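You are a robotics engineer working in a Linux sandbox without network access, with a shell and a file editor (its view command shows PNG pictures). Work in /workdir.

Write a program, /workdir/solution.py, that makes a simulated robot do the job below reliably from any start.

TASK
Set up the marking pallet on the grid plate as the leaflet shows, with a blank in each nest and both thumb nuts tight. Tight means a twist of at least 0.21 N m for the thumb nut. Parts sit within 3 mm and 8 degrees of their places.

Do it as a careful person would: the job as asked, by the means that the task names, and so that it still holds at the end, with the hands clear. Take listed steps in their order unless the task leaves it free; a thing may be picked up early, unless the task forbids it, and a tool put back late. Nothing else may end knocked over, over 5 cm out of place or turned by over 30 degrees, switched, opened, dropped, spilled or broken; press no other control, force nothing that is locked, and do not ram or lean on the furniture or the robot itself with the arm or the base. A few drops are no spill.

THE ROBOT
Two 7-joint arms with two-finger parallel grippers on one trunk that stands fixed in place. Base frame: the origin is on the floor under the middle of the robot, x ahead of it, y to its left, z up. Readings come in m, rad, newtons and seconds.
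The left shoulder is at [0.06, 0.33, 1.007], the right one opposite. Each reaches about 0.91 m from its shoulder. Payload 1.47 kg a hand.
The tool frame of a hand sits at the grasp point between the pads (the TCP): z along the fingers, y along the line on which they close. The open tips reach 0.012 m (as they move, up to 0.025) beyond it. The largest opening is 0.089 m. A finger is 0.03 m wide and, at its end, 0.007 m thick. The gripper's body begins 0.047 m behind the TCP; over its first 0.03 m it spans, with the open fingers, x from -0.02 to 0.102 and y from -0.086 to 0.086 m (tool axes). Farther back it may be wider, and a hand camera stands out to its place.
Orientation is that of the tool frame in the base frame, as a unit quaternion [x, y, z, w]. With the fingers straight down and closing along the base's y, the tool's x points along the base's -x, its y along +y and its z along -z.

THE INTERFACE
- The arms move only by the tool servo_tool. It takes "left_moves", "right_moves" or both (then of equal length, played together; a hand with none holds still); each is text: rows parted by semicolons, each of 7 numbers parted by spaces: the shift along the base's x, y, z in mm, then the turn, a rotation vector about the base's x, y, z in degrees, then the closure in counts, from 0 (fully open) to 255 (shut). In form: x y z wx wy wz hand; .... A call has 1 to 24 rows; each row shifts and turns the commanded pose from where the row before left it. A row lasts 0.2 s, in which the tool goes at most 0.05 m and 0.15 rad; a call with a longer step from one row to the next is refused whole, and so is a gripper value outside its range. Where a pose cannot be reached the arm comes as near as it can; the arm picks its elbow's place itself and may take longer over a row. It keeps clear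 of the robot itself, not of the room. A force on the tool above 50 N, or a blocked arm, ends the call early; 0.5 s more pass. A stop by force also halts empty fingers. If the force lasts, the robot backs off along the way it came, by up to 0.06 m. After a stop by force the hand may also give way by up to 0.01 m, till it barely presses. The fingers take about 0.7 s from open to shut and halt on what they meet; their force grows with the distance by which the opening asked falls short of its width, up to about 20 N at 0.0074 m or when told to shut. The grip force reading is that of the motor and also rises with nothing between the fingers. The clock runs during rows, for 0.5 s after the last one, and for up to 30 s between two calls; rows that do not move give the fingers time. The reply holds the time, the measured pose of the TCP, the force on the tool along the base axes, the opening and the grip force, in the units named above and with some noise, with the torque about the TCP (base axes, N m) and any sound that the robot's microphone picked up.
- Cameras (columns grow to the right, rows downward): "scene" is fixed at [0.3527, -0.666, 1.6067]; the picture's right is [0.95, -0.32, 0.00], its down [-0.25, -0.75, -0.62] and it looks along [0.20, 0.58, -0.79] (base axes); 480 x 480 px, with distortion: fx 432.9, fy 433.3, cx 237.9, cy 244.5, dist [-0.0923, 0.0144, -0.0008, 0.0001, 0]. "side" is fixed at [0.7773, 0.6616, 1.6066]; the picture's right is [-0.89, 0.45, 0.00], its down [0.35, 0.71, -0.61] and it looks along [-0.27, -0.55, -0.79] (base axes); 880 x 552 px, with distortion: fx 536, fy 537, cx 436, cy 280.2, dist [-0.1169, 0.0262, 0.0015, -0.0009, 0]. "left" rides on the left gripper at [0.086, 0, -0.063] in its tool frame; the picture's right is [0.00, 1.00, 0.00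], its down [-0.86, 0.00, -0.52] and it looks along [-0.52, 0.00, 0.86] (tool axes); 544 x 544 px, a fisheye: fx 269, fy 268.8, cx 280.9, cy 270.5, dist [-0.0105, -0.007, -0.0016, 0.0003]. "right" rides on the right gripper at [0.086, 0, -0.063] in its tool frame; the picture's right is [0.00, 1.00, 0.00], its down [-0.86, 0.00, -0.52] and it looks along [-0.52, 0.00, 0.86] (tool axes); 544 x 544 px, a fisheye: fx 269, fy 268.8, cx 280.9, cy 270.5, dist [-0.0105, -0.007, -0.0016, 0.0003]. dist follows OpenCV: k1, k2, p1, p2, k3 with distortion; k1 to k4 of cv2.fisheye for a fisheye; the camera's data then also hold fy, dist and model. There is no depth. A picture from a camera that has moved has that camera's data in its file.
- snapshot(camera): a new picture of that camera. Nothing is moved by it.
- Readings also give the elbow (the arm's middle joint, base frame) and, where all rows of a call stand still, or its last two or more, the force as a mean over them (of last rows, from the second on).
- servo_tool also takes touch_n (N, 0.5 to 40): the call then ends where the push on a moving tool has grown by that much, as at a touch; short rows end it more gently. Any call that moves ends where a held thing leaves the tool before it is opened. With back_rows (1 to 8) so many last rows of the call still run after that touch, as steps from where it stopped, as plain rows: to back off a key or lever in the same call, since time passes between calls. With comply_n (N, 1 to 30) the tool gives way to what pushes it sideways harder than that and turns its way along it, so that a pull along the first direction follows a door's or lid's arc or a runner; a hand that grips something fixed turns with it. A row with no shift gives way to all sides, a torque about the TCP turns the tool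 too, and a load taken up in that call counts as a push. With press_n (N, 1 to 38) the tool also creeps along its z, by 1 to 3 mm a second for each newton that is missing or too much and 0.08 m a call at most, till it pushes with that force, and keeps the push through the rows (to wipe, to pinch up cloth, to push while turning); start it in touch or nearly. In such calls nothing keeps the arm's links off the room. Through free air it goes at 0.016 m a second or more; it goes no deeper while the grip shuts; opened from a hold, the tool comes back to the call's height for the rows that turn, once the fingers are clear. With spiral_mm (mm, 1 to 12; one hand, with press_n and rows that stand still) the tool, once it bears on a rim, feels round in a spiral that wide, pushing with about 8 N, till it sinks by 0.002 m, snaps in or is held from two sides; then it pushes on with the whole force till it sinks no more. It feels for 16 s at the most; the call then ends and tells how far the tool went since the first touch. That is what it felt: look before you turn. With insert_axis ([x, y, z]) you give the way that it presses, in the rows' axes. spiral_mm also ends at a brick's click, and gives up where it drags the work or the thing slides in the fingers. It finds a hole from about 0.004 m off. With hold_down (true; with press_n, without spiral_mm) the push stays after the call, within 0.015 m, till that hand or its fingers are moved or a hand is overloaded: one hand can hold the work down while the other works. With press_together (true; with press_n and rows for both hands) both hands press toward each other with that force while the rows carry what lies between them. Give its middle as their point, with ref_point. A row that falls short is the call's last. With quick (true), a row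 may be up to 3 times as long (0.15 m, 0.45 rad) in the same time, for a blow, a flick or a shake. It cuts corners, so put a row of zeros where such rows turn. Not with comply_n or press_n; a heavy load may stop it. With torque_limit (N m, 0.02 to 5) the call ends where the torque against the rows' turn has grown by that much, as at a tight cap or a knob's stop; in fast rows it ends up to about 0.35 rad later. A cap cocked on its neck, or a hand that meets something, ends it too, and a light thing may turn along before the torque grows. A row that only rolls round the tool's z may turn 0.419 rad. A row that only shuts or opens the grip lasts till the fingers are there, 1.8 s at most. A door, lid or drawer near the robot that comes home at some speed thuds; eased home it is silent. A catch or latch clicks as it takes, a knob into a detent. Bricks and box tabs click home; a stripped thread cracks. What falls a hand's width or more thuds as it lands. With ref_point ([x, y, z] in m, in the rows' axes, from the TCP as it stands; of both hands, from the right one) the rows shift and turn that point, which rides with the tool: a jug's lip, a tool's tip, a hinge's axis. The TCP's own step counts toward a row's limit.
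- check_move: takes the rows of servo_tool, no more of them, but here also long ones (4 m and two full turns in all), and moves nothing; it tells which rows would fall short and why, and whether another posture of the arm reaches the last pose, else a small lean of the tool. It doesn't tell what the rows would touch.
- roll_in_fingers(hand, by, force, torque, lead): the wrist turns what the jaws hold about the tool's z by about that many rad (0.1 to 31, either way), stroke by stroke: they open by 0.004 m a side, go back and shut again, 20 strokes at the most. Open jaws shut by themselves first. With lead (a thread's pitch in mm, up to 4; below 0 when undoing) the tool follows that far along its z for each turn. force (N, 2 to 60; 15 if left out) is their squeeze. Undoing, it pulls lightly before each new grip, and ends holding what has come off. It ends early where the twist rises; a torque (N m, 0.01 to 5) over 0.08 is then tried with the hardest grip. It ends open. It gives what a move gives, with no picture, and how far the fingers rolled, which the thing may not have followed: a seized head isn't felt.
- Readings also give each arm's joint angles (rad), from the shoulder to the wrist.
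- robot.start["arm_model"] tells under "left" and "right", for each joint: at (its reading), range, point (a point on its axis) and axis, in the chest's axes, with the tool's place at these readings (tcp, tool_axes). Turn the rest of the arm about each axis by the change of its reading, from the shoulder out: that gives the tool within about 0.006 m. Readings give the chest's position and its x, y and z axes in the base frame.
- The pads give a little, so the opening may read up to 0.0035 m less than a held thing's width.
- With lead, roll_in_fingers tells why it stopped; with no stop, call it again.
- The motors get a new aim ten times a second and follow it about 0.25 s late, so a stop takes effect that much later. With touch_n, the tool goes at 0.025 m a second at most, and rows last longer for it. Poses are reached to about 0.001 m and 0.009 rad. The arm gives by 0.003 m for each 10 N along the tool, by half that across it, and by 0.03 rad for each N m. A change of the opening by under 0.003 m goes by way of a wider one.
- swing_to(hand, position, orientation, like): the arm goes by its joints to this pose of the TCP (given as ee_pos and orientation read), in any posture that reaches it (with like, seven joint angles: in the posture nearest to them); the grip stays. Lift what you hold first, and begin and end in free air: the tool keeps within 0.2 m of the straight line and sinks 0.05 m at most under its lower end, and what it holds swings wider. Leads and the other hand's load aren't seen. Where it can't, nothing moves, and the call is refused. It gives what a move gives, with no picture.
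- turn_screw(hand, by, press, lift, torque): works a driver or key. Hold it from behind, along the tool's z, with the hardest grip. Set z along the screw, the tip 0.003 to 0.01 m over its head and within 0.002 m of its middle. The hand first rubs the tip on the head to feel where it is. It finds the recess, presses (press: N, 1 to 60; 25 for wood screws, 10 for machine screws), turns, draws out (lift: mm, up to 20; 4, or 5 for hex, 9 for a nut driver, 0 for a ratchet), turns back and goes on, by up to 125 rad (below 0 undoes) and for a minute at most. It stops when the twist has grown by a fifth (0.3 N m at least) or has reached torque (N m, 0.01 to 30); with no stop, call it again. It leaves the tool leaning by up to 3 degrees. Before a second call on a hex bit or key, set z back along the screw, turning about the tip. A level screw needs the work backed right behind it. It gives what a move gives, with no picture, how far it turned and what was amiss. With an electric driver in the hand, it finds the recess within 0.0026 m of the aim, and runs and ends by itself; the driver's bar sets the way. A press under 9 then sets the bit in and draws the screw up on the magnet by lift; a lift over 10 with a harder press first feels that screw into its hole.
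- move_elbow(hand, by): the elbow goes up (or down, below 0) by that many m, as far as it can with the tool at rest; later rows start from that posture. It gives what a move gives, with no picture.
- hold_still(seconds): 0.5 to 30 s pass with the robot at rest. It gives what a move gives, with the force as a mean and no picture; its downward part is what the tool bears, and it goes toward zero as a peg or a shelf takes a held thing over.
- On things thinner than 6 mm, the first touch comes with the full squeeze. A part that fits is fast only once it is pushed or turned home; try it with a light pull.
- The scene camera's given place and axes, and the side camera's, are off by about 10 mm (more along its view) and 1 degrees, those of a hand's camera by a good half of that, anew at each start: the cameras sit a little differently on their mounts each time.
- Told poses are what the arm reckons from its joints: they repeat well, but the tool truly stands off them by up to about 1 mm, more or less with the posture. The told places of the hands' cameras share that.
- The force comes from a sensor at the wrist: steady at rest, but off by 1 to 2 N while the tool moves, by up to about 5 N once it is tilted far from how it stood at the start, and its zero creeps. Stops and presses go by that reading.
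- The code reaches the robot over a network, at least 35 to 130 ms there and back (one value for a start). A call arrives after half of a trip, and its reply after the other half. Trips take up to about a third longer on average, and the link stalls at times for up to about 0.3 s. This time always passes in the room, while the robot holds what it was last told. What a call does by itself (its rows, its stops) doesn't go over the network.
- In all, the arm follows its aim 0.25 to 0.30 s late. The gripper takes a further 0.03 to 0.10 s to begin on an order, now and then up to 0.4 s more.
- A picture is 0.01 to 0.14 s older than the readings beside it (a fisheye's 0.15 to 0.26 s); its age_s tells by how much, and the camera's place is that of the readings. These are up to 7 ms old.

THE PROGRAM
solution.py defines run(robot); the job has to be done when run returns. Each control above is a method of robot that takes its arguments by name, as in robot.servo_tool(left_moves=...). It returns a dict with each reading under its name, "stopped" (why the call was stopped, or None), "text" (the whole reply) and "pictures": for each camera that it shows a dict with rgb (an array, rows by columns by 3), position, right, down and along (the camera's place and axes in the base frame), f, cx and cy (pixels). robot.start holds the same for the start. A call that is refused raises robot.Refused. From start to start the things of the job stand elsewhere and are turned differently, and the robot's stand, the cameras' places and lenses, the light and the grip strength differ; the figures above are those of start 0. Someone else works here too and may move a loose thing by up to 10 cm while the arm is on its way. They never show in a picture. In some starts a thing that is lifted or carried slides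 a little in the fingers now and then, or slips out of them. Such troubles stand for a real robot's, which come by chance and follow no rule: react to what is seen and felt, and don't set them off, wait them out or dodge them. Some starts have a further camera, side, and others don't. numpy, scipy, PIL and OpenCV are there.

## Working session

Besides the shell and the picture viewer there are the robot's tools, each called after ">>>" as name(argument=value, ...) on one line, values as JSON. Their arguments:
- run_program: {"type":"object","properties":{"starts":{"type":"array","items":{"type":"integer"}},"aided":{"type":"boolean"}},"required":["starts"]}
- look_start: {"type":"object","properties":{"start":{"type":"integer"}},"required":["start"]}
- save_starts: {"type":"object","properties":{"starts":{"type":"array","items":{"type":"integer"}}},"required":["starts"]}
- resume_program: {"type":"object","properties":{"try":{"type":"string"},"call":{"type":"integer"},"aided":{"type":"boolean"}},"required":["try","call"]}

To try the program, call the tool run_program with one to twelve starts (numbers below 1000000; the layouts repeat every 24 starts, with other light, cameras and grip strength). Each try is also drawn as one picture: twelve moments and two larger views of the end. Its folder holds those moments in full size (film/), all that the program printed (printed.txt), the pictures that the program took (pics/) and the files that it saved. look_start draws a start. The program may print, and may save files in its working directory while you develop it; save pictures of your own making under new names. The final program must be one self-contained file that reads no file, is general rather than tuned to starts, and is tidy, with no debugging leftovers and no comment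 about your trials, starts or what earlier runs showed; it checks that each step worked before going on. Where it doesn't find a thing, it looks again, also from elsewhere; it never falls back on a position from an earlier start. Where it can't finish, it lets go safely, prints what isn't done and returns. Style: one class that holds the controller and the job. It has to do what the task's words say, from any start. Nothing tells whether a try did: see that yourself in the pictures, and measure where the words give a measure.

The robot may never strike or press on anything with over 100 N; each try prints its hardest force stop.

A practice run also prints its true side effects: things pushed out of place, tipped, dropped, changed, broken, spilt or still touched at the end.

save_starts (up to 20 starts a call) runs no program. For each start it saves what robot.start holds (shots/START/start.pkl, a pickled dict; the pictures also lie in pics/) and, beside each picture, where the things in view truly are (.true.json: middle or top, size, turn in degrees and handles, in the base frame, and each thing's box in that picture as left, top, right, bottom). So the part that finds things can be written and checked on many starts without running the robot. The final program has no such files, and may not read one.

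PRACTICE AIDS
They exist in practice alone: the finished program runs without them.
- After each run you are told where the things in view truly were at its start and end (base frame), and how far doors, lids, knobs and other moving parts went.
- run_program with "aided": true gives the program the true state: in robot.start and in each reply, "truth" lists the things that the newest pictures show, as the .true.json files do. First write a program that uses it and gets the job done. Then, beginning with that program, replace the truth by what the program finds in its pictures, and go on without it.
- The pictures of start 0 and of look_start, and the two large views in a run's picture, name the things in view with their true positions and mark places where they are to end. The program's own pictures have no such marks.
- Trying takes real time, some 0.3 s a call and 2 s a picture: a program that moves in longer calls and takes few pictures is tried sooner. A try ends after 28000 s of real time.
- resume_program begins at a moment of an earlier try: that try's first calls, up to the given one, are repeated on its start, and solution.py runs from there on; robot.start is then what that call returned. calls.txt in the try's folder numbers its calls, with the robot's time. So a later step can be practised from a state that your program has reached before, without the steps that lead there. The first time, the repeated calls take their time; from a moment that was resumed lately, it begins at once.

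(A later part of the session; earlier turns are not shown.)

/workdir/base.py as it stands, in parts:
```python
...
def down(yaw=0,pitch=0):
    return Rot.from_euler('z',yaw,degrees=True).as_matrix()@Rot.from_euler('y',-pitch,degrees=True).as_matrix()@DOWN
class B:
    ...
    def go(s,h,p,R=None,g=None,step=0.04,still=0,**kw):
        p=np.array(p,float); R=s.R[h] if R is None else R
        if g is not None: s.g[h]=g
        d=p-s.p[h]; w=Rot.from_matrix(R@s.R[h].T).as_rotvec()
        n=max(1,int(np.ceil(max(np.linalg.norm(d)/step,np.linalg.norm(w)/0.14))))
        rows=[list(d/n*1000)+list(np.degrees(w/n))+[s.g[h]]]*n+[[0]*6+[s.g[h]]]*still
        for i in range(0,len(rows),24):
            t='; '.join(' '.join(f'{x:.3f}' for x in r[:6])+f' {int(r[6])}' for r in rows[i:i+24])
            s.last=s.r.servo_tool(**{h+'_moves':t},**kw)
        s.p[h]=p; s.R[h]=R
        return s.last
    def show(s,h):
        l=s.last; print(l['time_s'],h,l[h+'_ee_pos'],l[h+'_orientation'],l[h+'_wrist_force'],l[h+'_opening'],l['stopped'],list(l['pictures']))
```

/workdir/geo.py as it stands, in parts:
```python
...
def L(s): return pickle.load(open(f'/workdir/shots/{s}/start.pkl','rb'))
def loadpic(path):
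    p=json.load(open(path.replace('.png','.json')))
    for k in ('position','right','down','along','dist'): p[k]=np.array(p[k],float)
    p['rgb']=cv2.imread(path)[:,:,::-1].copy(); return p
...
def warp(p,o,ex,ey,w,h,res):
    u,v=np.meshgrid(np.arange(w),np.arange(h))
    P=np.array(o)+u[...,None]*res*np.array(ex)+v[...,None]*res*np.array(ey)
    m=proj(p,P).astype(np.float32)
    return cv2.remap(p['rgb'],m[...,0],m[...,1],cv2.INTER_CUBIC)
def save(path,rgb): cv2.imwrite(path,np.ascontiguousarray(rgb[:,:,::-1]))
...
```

View /workdir/v/a.png

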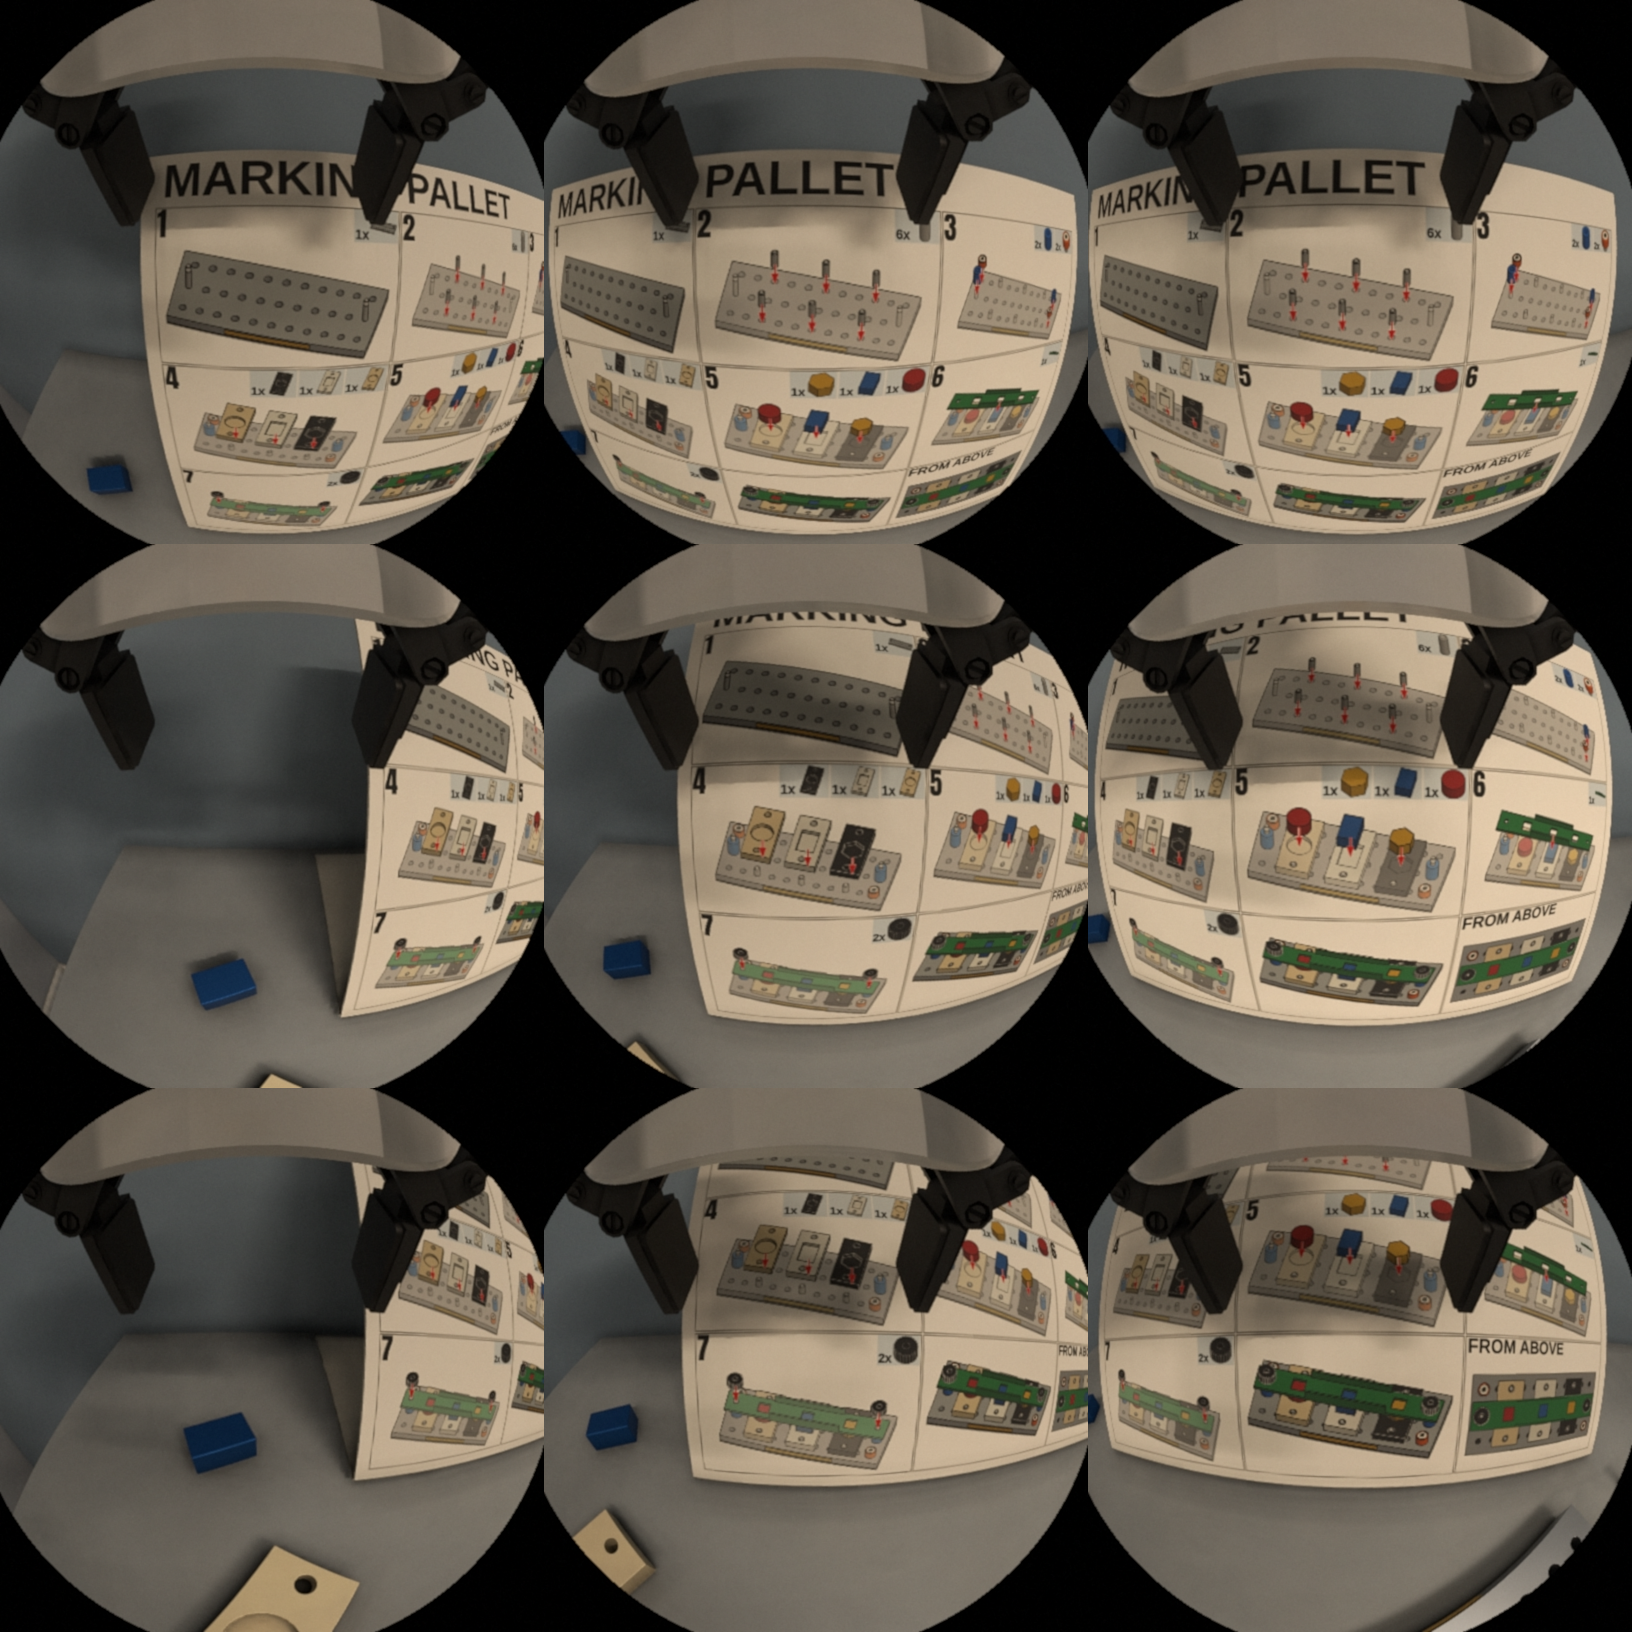

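```bash
cd /workdir
python3 - <<'E'
s=open('base.py').read()
s=s.replace("s.p[h]=p; s.R[h]=R","s.p[h]=p; s.R[h]=R\n        if np.linalg.norm(s.last[h+'_ee_pos']-p)>0.003:\n            print('SHORT',p,s.last[h+'_ee_pos'],s.last['stopped'],[x for x in s.last['text'].split('\\n') if not x.startswith(('left_','right_','chest','time'))]); s.p[h]=np.array(s.last[h+'_ee_pos']); s.R[h]=Rot.from_quat(s.last[h+'_orientation']).as_matrix()")
open('base.py','w').write(s)
E
cat base.py > solution.py; cat >> solution.py <<'E'
def run(robot):
    b=B(robot)
    n=np.array([-0.82,0,0.57]); up=np.array([0.57,0,0.82])
    c0=np.array([0.69,0.10,0.755])
    R=down(0,24)
    b.go('left',[0.42,0.45,1.05])
    for v in (0.21,0.13,0.06):
        for u in (-0.135,):
            c=c0+up*v+np.array([0,u,0])+n*0.15
            p=c-R@np.array([0.086,0,-0.063])
            b.go('right',p,R,still=2); b.show('right')
            robot.snapshot(camera='right')
    b.go('right',[0.55,0.0,0.92],down())
    for p,yaw,pitch in [([0.55,0.0,0.86],0,0),([0.52,0.05,0.88],0,-25),([0.52,0.05,0.86],40,0),([0.50,0.0,0.83],70,0),([0.50,-0.25,0.85],0,0),([0.47,-0.25,0.82],0,30),([0.47,-0.38,0.82],0,30),([0.47,-0.38,0.84],0,-20),([0.36,-0.12,0.86],0,-20),([0.36,0.05,0.86],0,-25),([0.36,0.05,0.84],0,10)]:
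        b.go('right',p,down(yaw,pitch),still=2); b.show('right'); robot.snapshot(camera='right')
    b.go('right',[0.42,-0.35,1.0],down())
    for p,yaw,pitch in [([0.55,0.38,0.86],0,-20),([0.42,0.46,0.86],0,-20),([0.42,0.46,0.84],0,10),([0.55,0.38,0.84],0,10),([0.35,0.39,0.84],0,-10)]:
        b.go('left',p,down(yaw,pitch),still=2); b.show('left'); robot.snapshot(camera='left')
    for g in (100,200,255):
        b.go('left',b.p['left'],g=g,still=5); b.show('left'); robot.snapshot(camera='left')
    r=robot.check_move(left_moves='500 0 0 0 0 0 0'); print(r)
    print([m for m in dir(robot) if not m.startswith('_')])
E
```

```text
(no output)
```

>>> run_program(starts=[3])

```text
start 3: the program ran to its end; ended at 57 s after 48 calls; force stops 0; side effects: none; picture: runs/004_start3/film.png
truly, at the start (base frame, m): grid plate middle [0.524, 0.05, 0.771], turned 116.0 degrees; locating pin middle [0.459, -0.208, 0.755], turned 26.0 degrees; locating pin middle [0.297, -0.132, 0.755], turned 36.0 degrees; locating pin middle [0.274, -0.204, 0.755], turned -158.0 degrees; locating pin middle [0.641, -0.149, 0.755], turned 10.0 degrees; locating pin middle [0.432, -0.254, 0.755], turned -134.0 degrees; locating pin middle [0.293, -0.017, 0.755], turned -54.0 degrees; camera target middle [0.513, -0.275, 0.753], turned -26.0 degrees; camera target middle [0.278, -0.059, 0.753], turned -49.0 degrees; round nest middle [0.588, 0.359, 0.747], turned 58.0 degrees; cylinder cap middle [0.304, 0.393, 0.75], turned -68.0 degrees; oblong nest middle [0.493, 0.502, 0.747], turned 113.0 degrees; spool cover middle [0.719, 0.389, 0.75], turned -156.0 degrees; hexagon nest middle [0.387, 0.471, 0.747], turned 9.0 degrees; gland blank middle [0.477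, 0.368, 0.75], turned 152.0 degrees; marking mask middle [0.351, 0.053, 0.749], turned -93.0 degrees
truly, at the end (base frame, m): grid plate middle [0.524, 0.05, 0.771], turned 116.0 degrees; locating pin middle [0.459, -0.208, 0.755], turned 26.0 degrees; locating pin middle [0.297, -0.132, 0.755], turned 36.0 degrees; locating pin middle [0.274, -0.204, 0.755], turned -158.0 degrees; locating pin middle [0.641, -0.149, 0.755], turned 10.0 degrees; locating pin middle [0.432, -0.254, 0.755], turned -134.0 degrees; locating pin middle [0.293, -0.017, 0.755], turned -54.0 degrees; camera target middle [0.513, -0.275, 0.753], turned -26.0 degrees; camera target middle [0.278, -0.059, 0.753], turned -49.0 degrees; round nest middle [0.588, 0.359, 0.747], turned 58.0 degrees; cylinder cap middle [0.304, 0.393, 0.75], turned -68.0 degrees; oblong nest middle [0.493, 0.502, 0.747], turned 113.0 degrees; spool cover middle [0.719, 0.389, 0.75], turned -156.0 degrees; hexagon nest middle [0.387, 0.471, 0.747], turned 9.0 degrees; gland blank middle [0.477, 0.368, 0.75], turned 152.0 degrees; marking mask middle [0.351, 0.053, 0.749], turned -93.0 degrees
[0.0, 0.978, 0.0, 0.21] [-0.1, 0.0, 0.8] 0.0889 None []
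7.8 right [0.7452, -0.0348, 0.9249] [0.0, 0.978, -0.001, 0.208] [-0.1, 0.0, 1.3] 0.0889 None []
9.3 right [0.7056, -0.0353, 0.8673] [0.0, 0.978, -0.001, 0.208] [0.4, 0.1, 1.1] 0.0889 None []
12.5 right [0.5501, -0.0, 0.8608] [0.0, 1.0, 0.0, -0.001] [-0.2, -0.1, 0.2] 0.0889 None []
14.5 right [0.52, 0.0499, 0.8803] [-0.001, 0.976, -0.002, -0.216] [0.0, -0.6, -0.7] 0.0889 None []
16.8 right [0.52, 0.05, 0.8612] [-0.34, 0.94, -0.002, -0.001] [0.0, -0.3, 0.3] 0.0889 None []
18.9 right [0.5003, 0.0007, 0.831] [-0.572, 0.82, -0.001, 0.001] [-0.4, -0.4, 0.1] 0.0889 None []
21.9 right [0.5004, -0.2499, 0.8507] [-0.001, 1.0, -0.002, 0.002] [-0.1, -0.5, 0.2] 0.0889 None []
23.8 right [0.4704, -0.2495, 0.8211] [0.002, 0.966, 0.0, 0.258] [0.1, 0.0, 1.4] 0.0889 None []
25.8 right [0.4698, -0.3804, 0.8209] [0.002, 0.966, 0.0, 0.257] [0.2, 0.1, 1.1] 0.0889 None []
28.4 right [0.4703, -0.3799, 0.8408] [-0.001, 0.985, -0.002, -0.173] [-0.3, -0.3, -0.7] 0.0889 None []
31.1 right [0.3602, -0.1197, 0.8609] [0.0, 0.985, -0.001, -0.173] [-0.5, -0.4, -0.6] 0.0889 None []
33.3 right [0.3593, 0.05, 0.8605] [-0.001, 0.976, 0.001, -0.216] [-0.5, -0.8, -0.4] 0.0889 None []
35.5 right [0.3595, 0.0498, 0.8405] [0.001, 0.996, -0.001, 0.085] [-0.1, -0.4, 0.6] 0.0889 None []
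40.9 left [0.5502, 0.3793, 0.8606] [-0.002, 0.985, 0.001, -0.173] [0.1, -0.5, 0.0] 0.0889 None []
42.9 left [0.4201, 0.4598, 0.8604] [-0.001, 0.985, 0.001, -0.175] [0.2, -0.3, 0.0] 0.0889 None []
44.8 left [0.4202, 0.4597, 0.8398] [-0.001, 0.996, -0.001, 0.086] [-0.2, 0.4, 0.3] 0.0889 None []
46.8 left [0.5506, 0.3797, 0.84] [-0.001, 0.996, -0.001, 0.087] [0.0, 0.1, 0.2] 0.0889 None []
49.2 left [0.3504, 0.3896, 0.8401] [-0.001, 0.996, 0.0, -0.085] [-0.1, -0.2, 0.2] 0.0889 None []
51.8 left [0.3505, 0.3896, 0.8401] [-0.001, 0.996, 0.001, -0.085] [-0.3, -0.5, 0.3] 0.0539 None []
54.3 left [0.3505, 0.3896, 0.8401] [-0.001, 0.996, 0.001, -0.085] [-0.1, -0.5, 0.2] 0.0187 None []
56.5 left [0.3505, 0.3896, 0.8401] [-0.001, 0.996, 0.001, -0.085] [-0.2, -0.5, 0.3] 0.0 None []
{'stopped': None, 'text': 'left hand would fall short: row 1 (row 1: joint 7 at its end (1 is at the shoulder); short by 0.119 m and 0.0 rad; no clear posture reaches the last pose from here)', 'left hand would fall short': 'row 1 (row 1: joint 7 at its end (1 is at the shoulder); short by 0.119 m and 0.0 rad; no clear posture reaches the last pose from here)', 'pictures': {}}
['Refused', 'start']
```

```bash
cd /workdir; python3 - <<'E'
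from geo import *
fs=sorted(glob.glob('runs/004_start3/pics/*right.png'))[1:]
print(fs)
up=np.array([0.57,0,0.82]);c0=np.array([0.69,0.10,0.755])
def w(f,u,v):
    p=loadpic(f); return warp(p,c0+up*(v+0.055)+np.array([0,u+0.08,0]),[0,-1,0],-up,800,550,0.0002)
fl=sorted(glob.glob('runs/003_start3/pics/*left.png'))[1:]
ims=[w(fl[1],0,0.225),w(fs[0],-0.135,0.225),w(fl[4],0.135,0.135),w(fs[1],-0.135,0.135),w(fl[8],0,0.05),w(fs[2],-0.135,0.05)]
save('v/a.png',np.vstack([np.hstack(ims[i*2:i*2+2]) for i in range(3)]))
ims=[cv2.imread(f)[::-1,::-1,::-1] for f in fs[3:]]
save('v/b.png',np.vstack([np.hstack(ims[i*3:i*3+3]) for i in range(4)]))
fl=sorted(glob.glob('runs/004_start3/pics/*left.png'))[1:]
print(fl)
ims=[cv2.imread(f)[::-1,::-1,::-1] for f in fl]; ims.append(ims[-1]*0)
save('v/c.png',np.vstack([np.hstack(ims[i*3:i*3+3]) for i in range(3)]))
E
```

```text
['runs/004_start3/pics/004_right.png', 'runs/004_start3/pics/006_right.png', 'runs/004_start3/pics/008_right.png', 'runs/004_start3/pics/012_right.png', 'runs/004_start3/pics/014_right.png', 'runs/004_start3/pics/017_right.png', 'runs/004_start3/pics/019_right.png', 'runs/004_start3/pics/022_right.png', 'runs/004_start3/pics/024_right.png', 'runs/004_start3/pics/026_right.png', 'runs/004_start3/pics/029_right.png', 'runs/004_start3/pics/031_right.png', 'runs/004_start3/pics/033_right.png', 'runs/004_start3/pics/036_right.png']Traceback (most recent call last):
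  File "<stdin>", line 11, in <module>
    return _nx.concatenate(arrs, 0, dtype=dtype, casting=casting)
           ~~~~~~~~~~~~~~~^^^^^^^^^^^^^^^^^^^^^^^^^^^^^^^^^^^^^^^
ValueError: all the input array dimensions except for the concatenation axis must match exactly, but along dimension 1, the array at index 0 has size 1632 and the array at index 3 has size 1088
```

View /workdir/v/a.png

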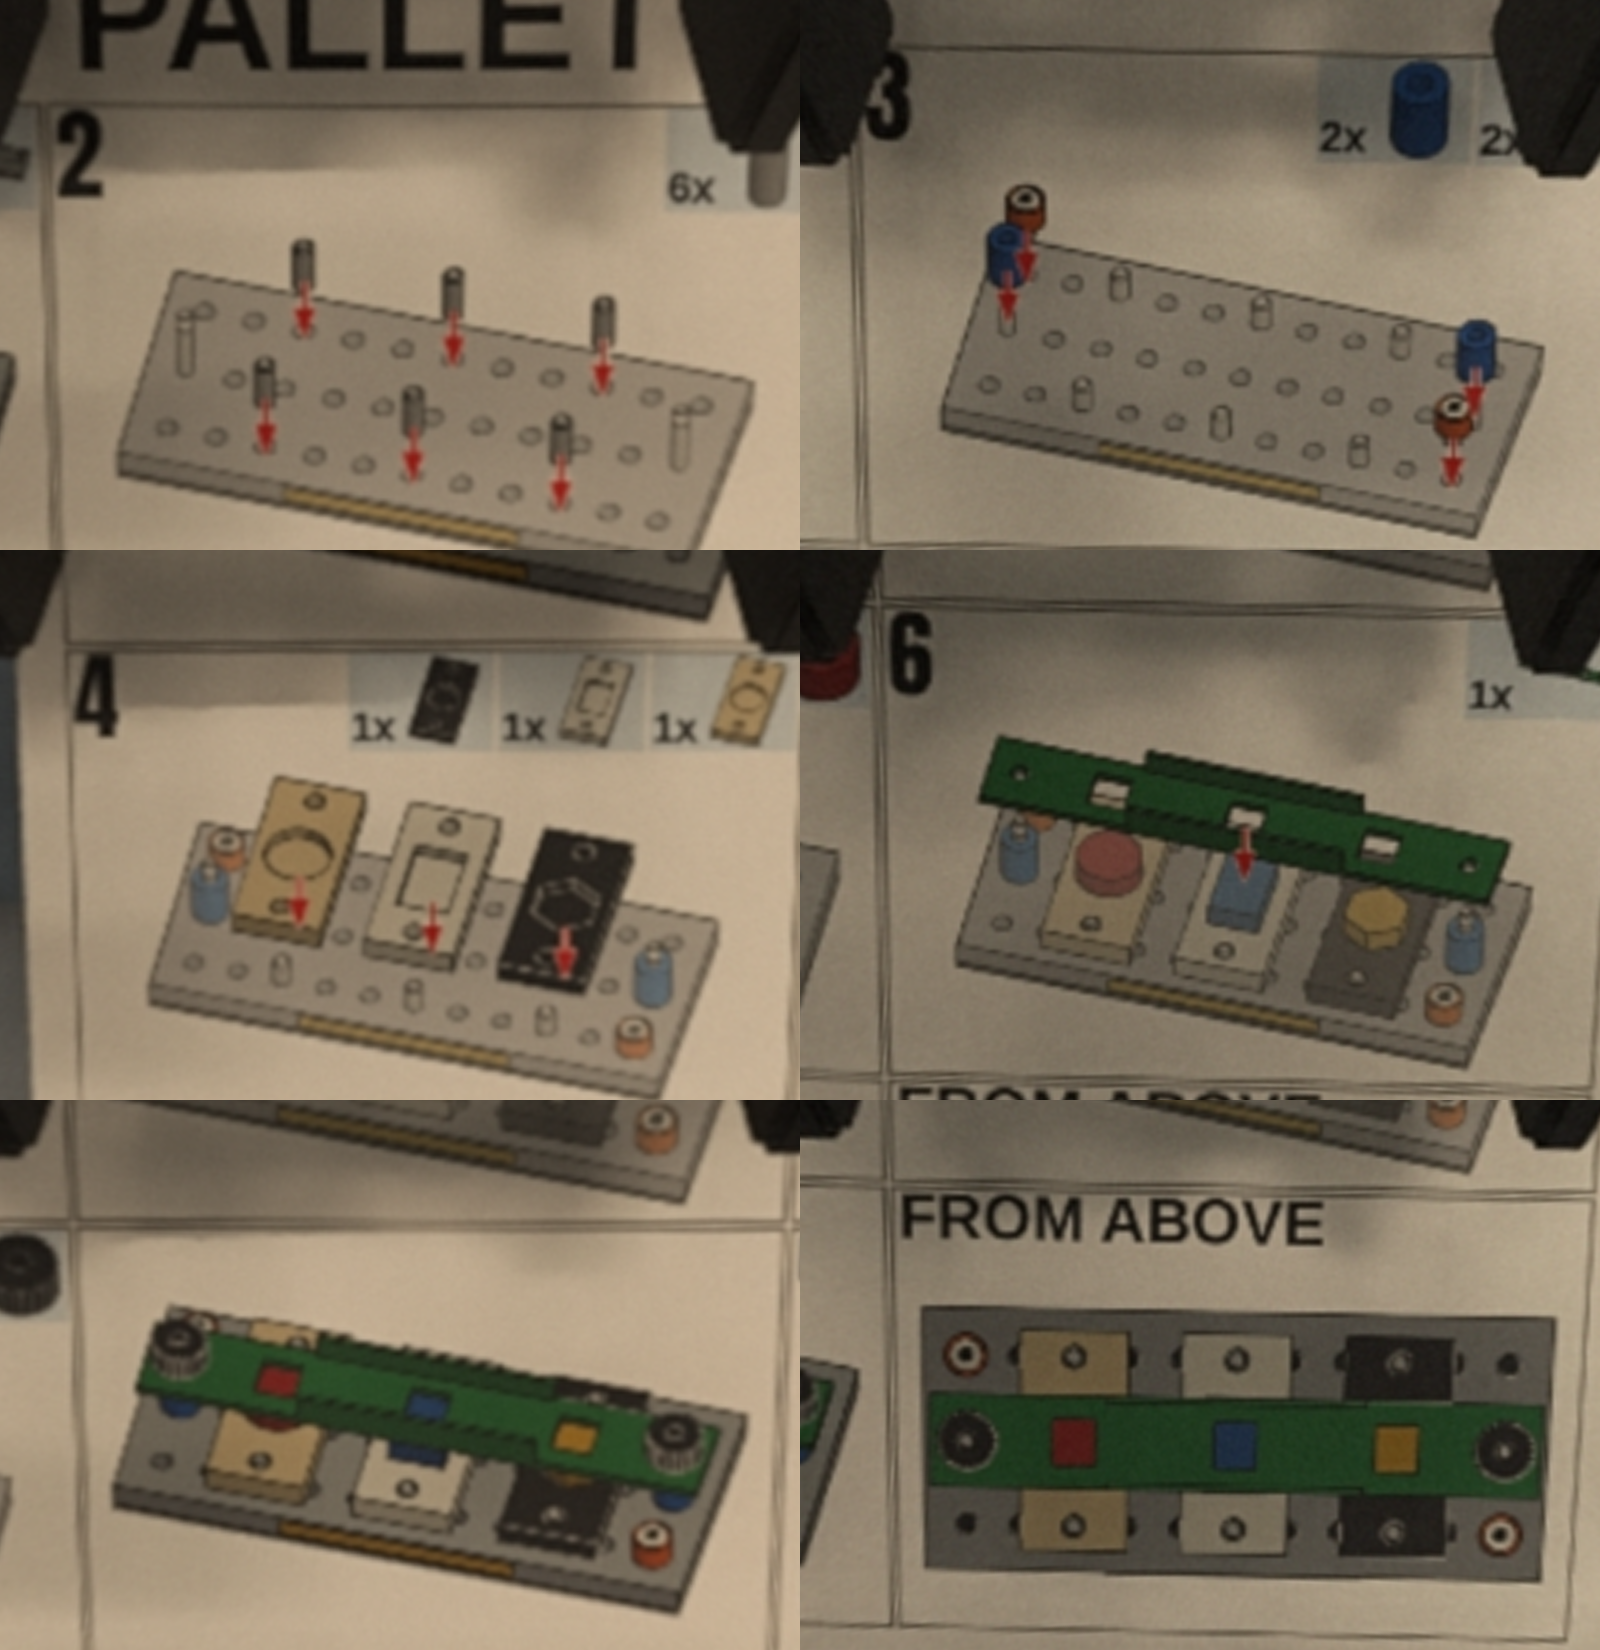

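View /workdir/v/b.png

```text
The path /workdir/v/b.png does not exist. Please provide a valid path.
```

View /workdir/v/c.png

```text
The path /workdir/v/c.png does not exist. Please provide a valid path.
```

```bash
cd /workdir; cat >> geo.py <<'E'
def grid(ims,n):
    h=max(i.shape[0] for i in ims); w=max(i.shape[1] for i in ims)
    ims=[cv2.copyMakeBorder(np.ascontiguousarray(i),0,h-i.shape[0],0,w-i.shape[1],0) for i in ims]
    while len(ims)%n: ims.append(ims[0]*0)
    return np.vstack([np.hstack(ims[i:i+n]) for i in range(0,len(ims),n)])
E
python3 - <<'E'
from geo import *
fs=sorted(glob.glob('runs/004_start3/pics/*right.png'))[1:]
save('v/b.png',grid([cv2.imread(f)[::-1,::-1,::-1] for f in fs[3:]],3))
fl=sorted(glob.glob('runs/004_start3/pics/*left.png'))[1:]
print(fl)
save('v/c.png',grid([cv2.imread(f)[::-1,::-1,::-1] for f in fl],3))
E
```

```text
['runs/004_start3/pics/040_left.png', 'runs/004_start3/pics/042_left.png', 'runs/004_start3/pics/045_left.png', 'runs/004_start3/pics/047_left.png', 'runs/004_start3/pics/049_left.png', 'runs/004_start3/pics/052_left.png', 'runs/004_start3/pics/054_left.png', 'runs/004_start3/pics/056_left.png']
```

View /workdir/v/b.png

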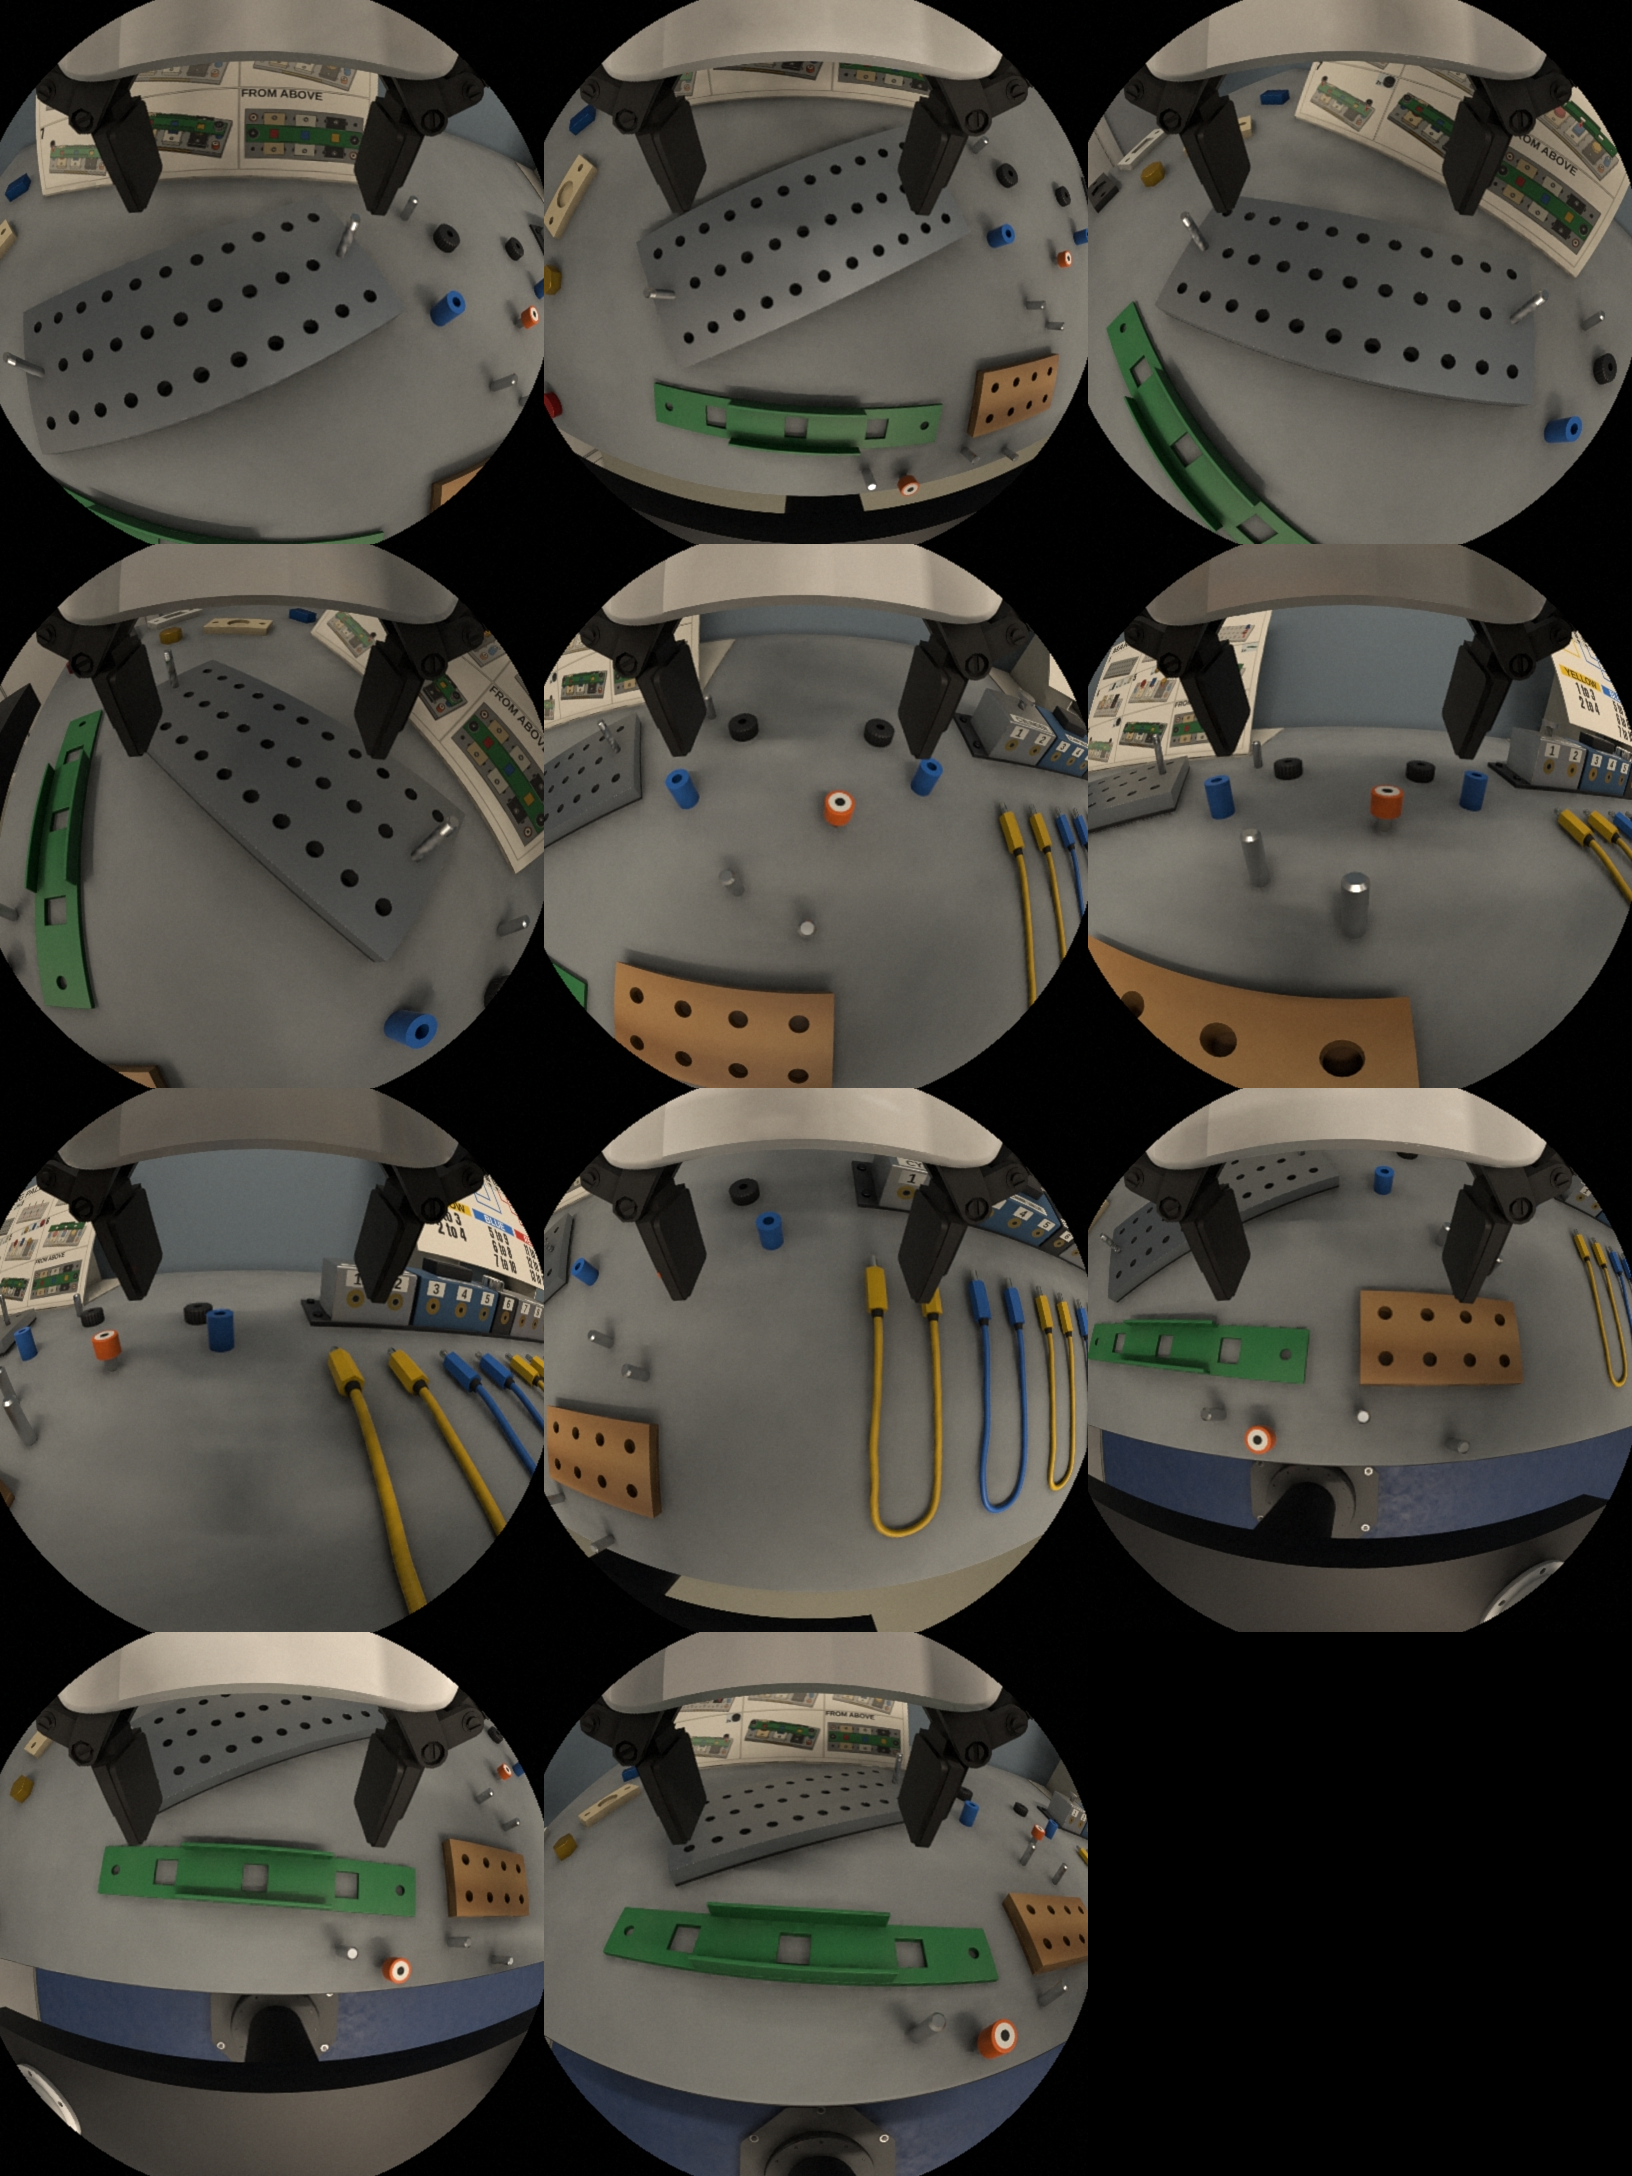

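View /workdir/v/c.png

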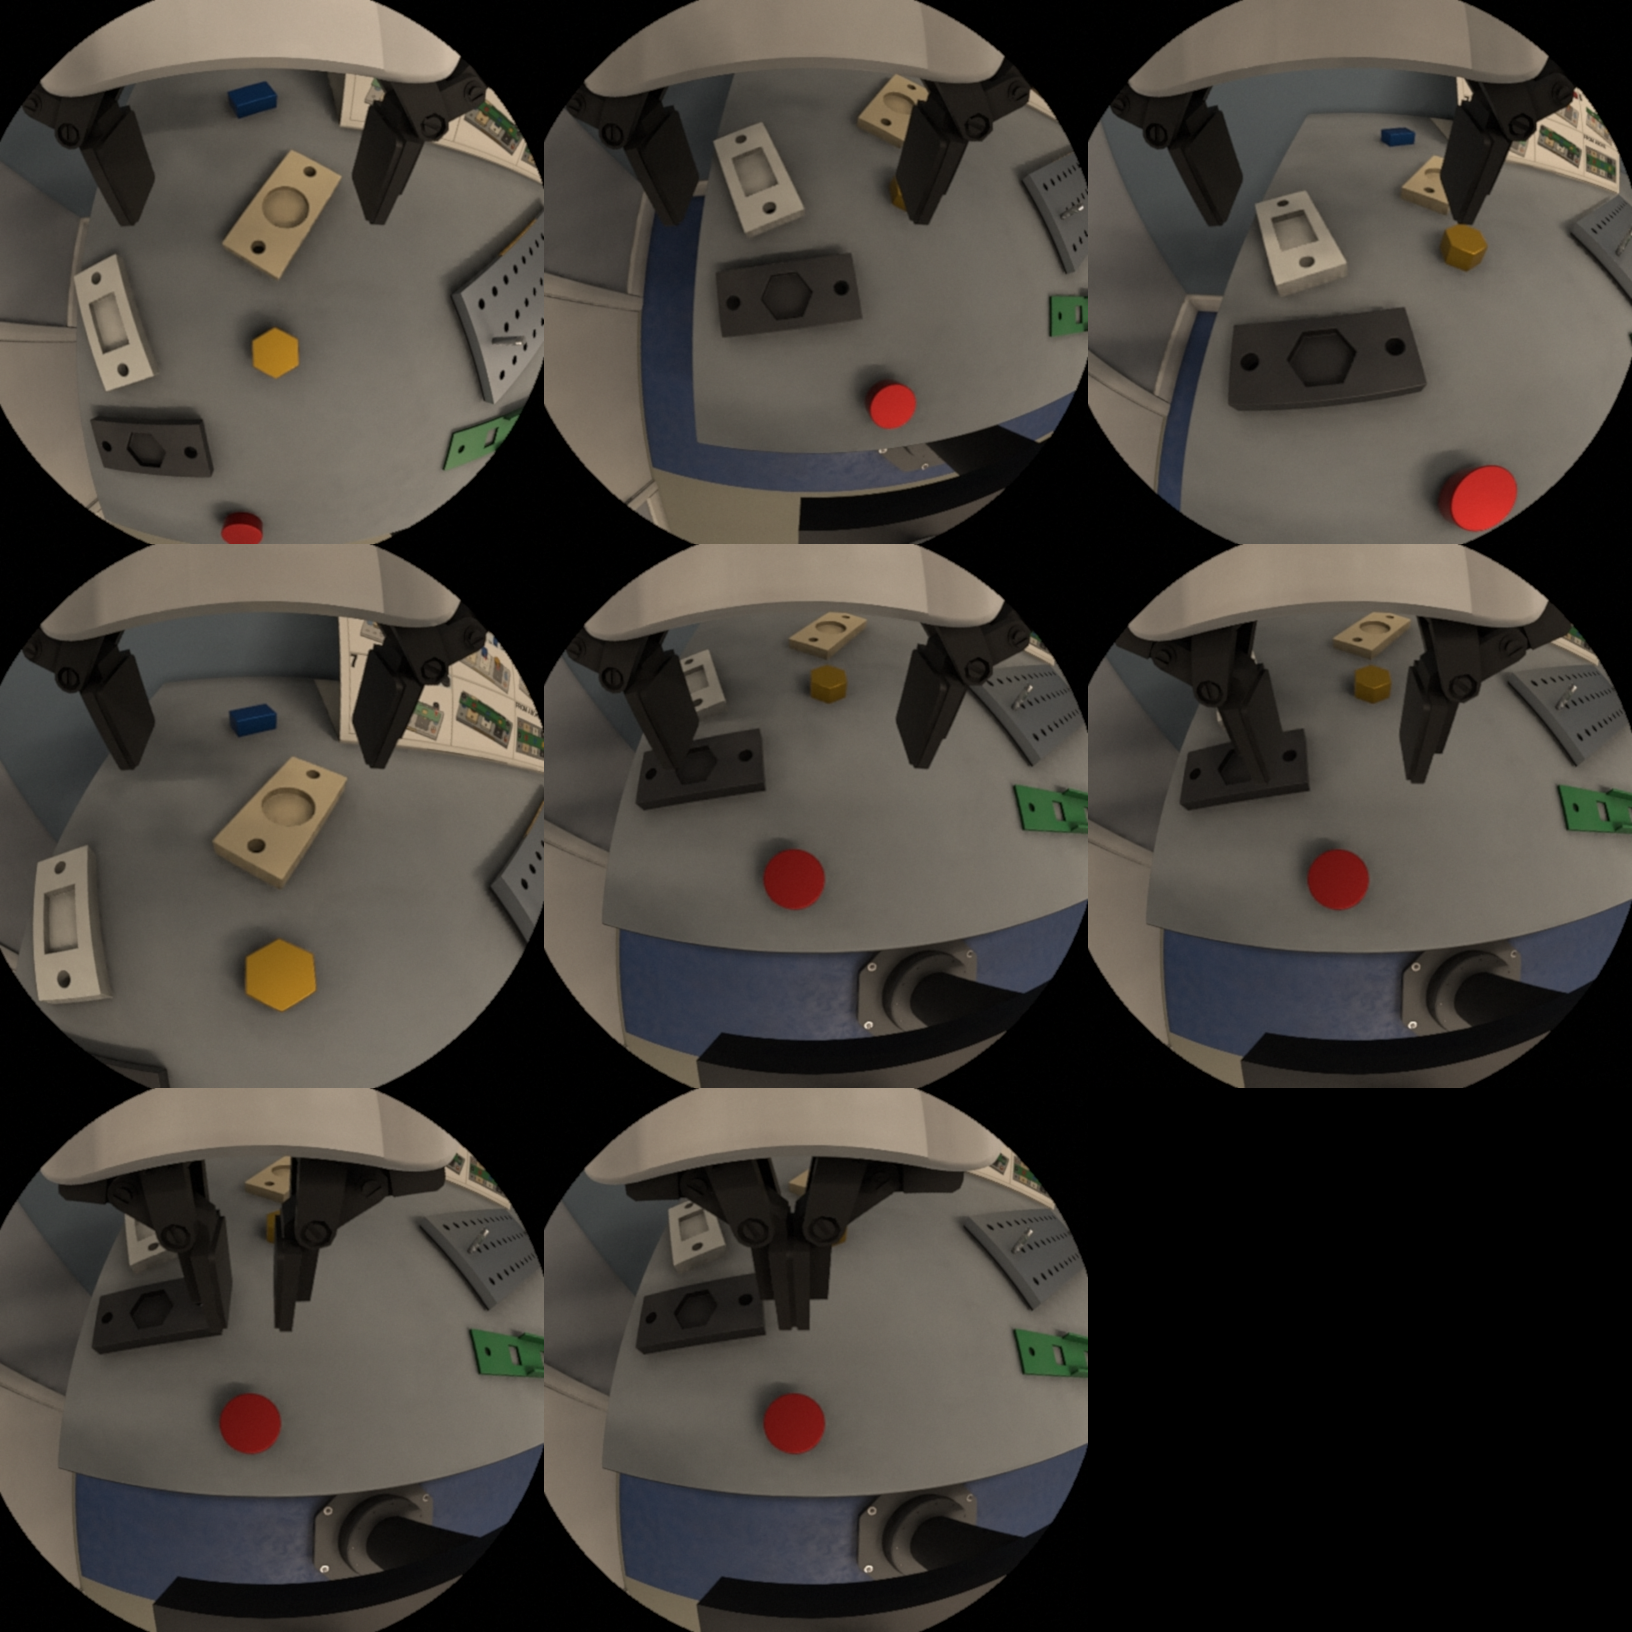

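>>> save_starts(starts=[24,25,48,1003])

```text
shots/24: start.pkl, pics/000_scene.true.json, pics/000_right.true.json, pics/000_left.true.json, pics/000_side.true.json
shots/25: start.pkl, pics/000_scene.true.json, pics/000_right.true.json, pics/000_left.true.json, pics/000_side.true.json
shots/48: start.pkl, pics/000_scene.true.json, pics/000_right.true.json, pics/000_left.true.json, pics/000_side.true.json
shots/1003: start.pkl, pics/000_scene.true.json, pics/000_right.true.json, pics/000_left.true.json, pics/000_side.true.json
```

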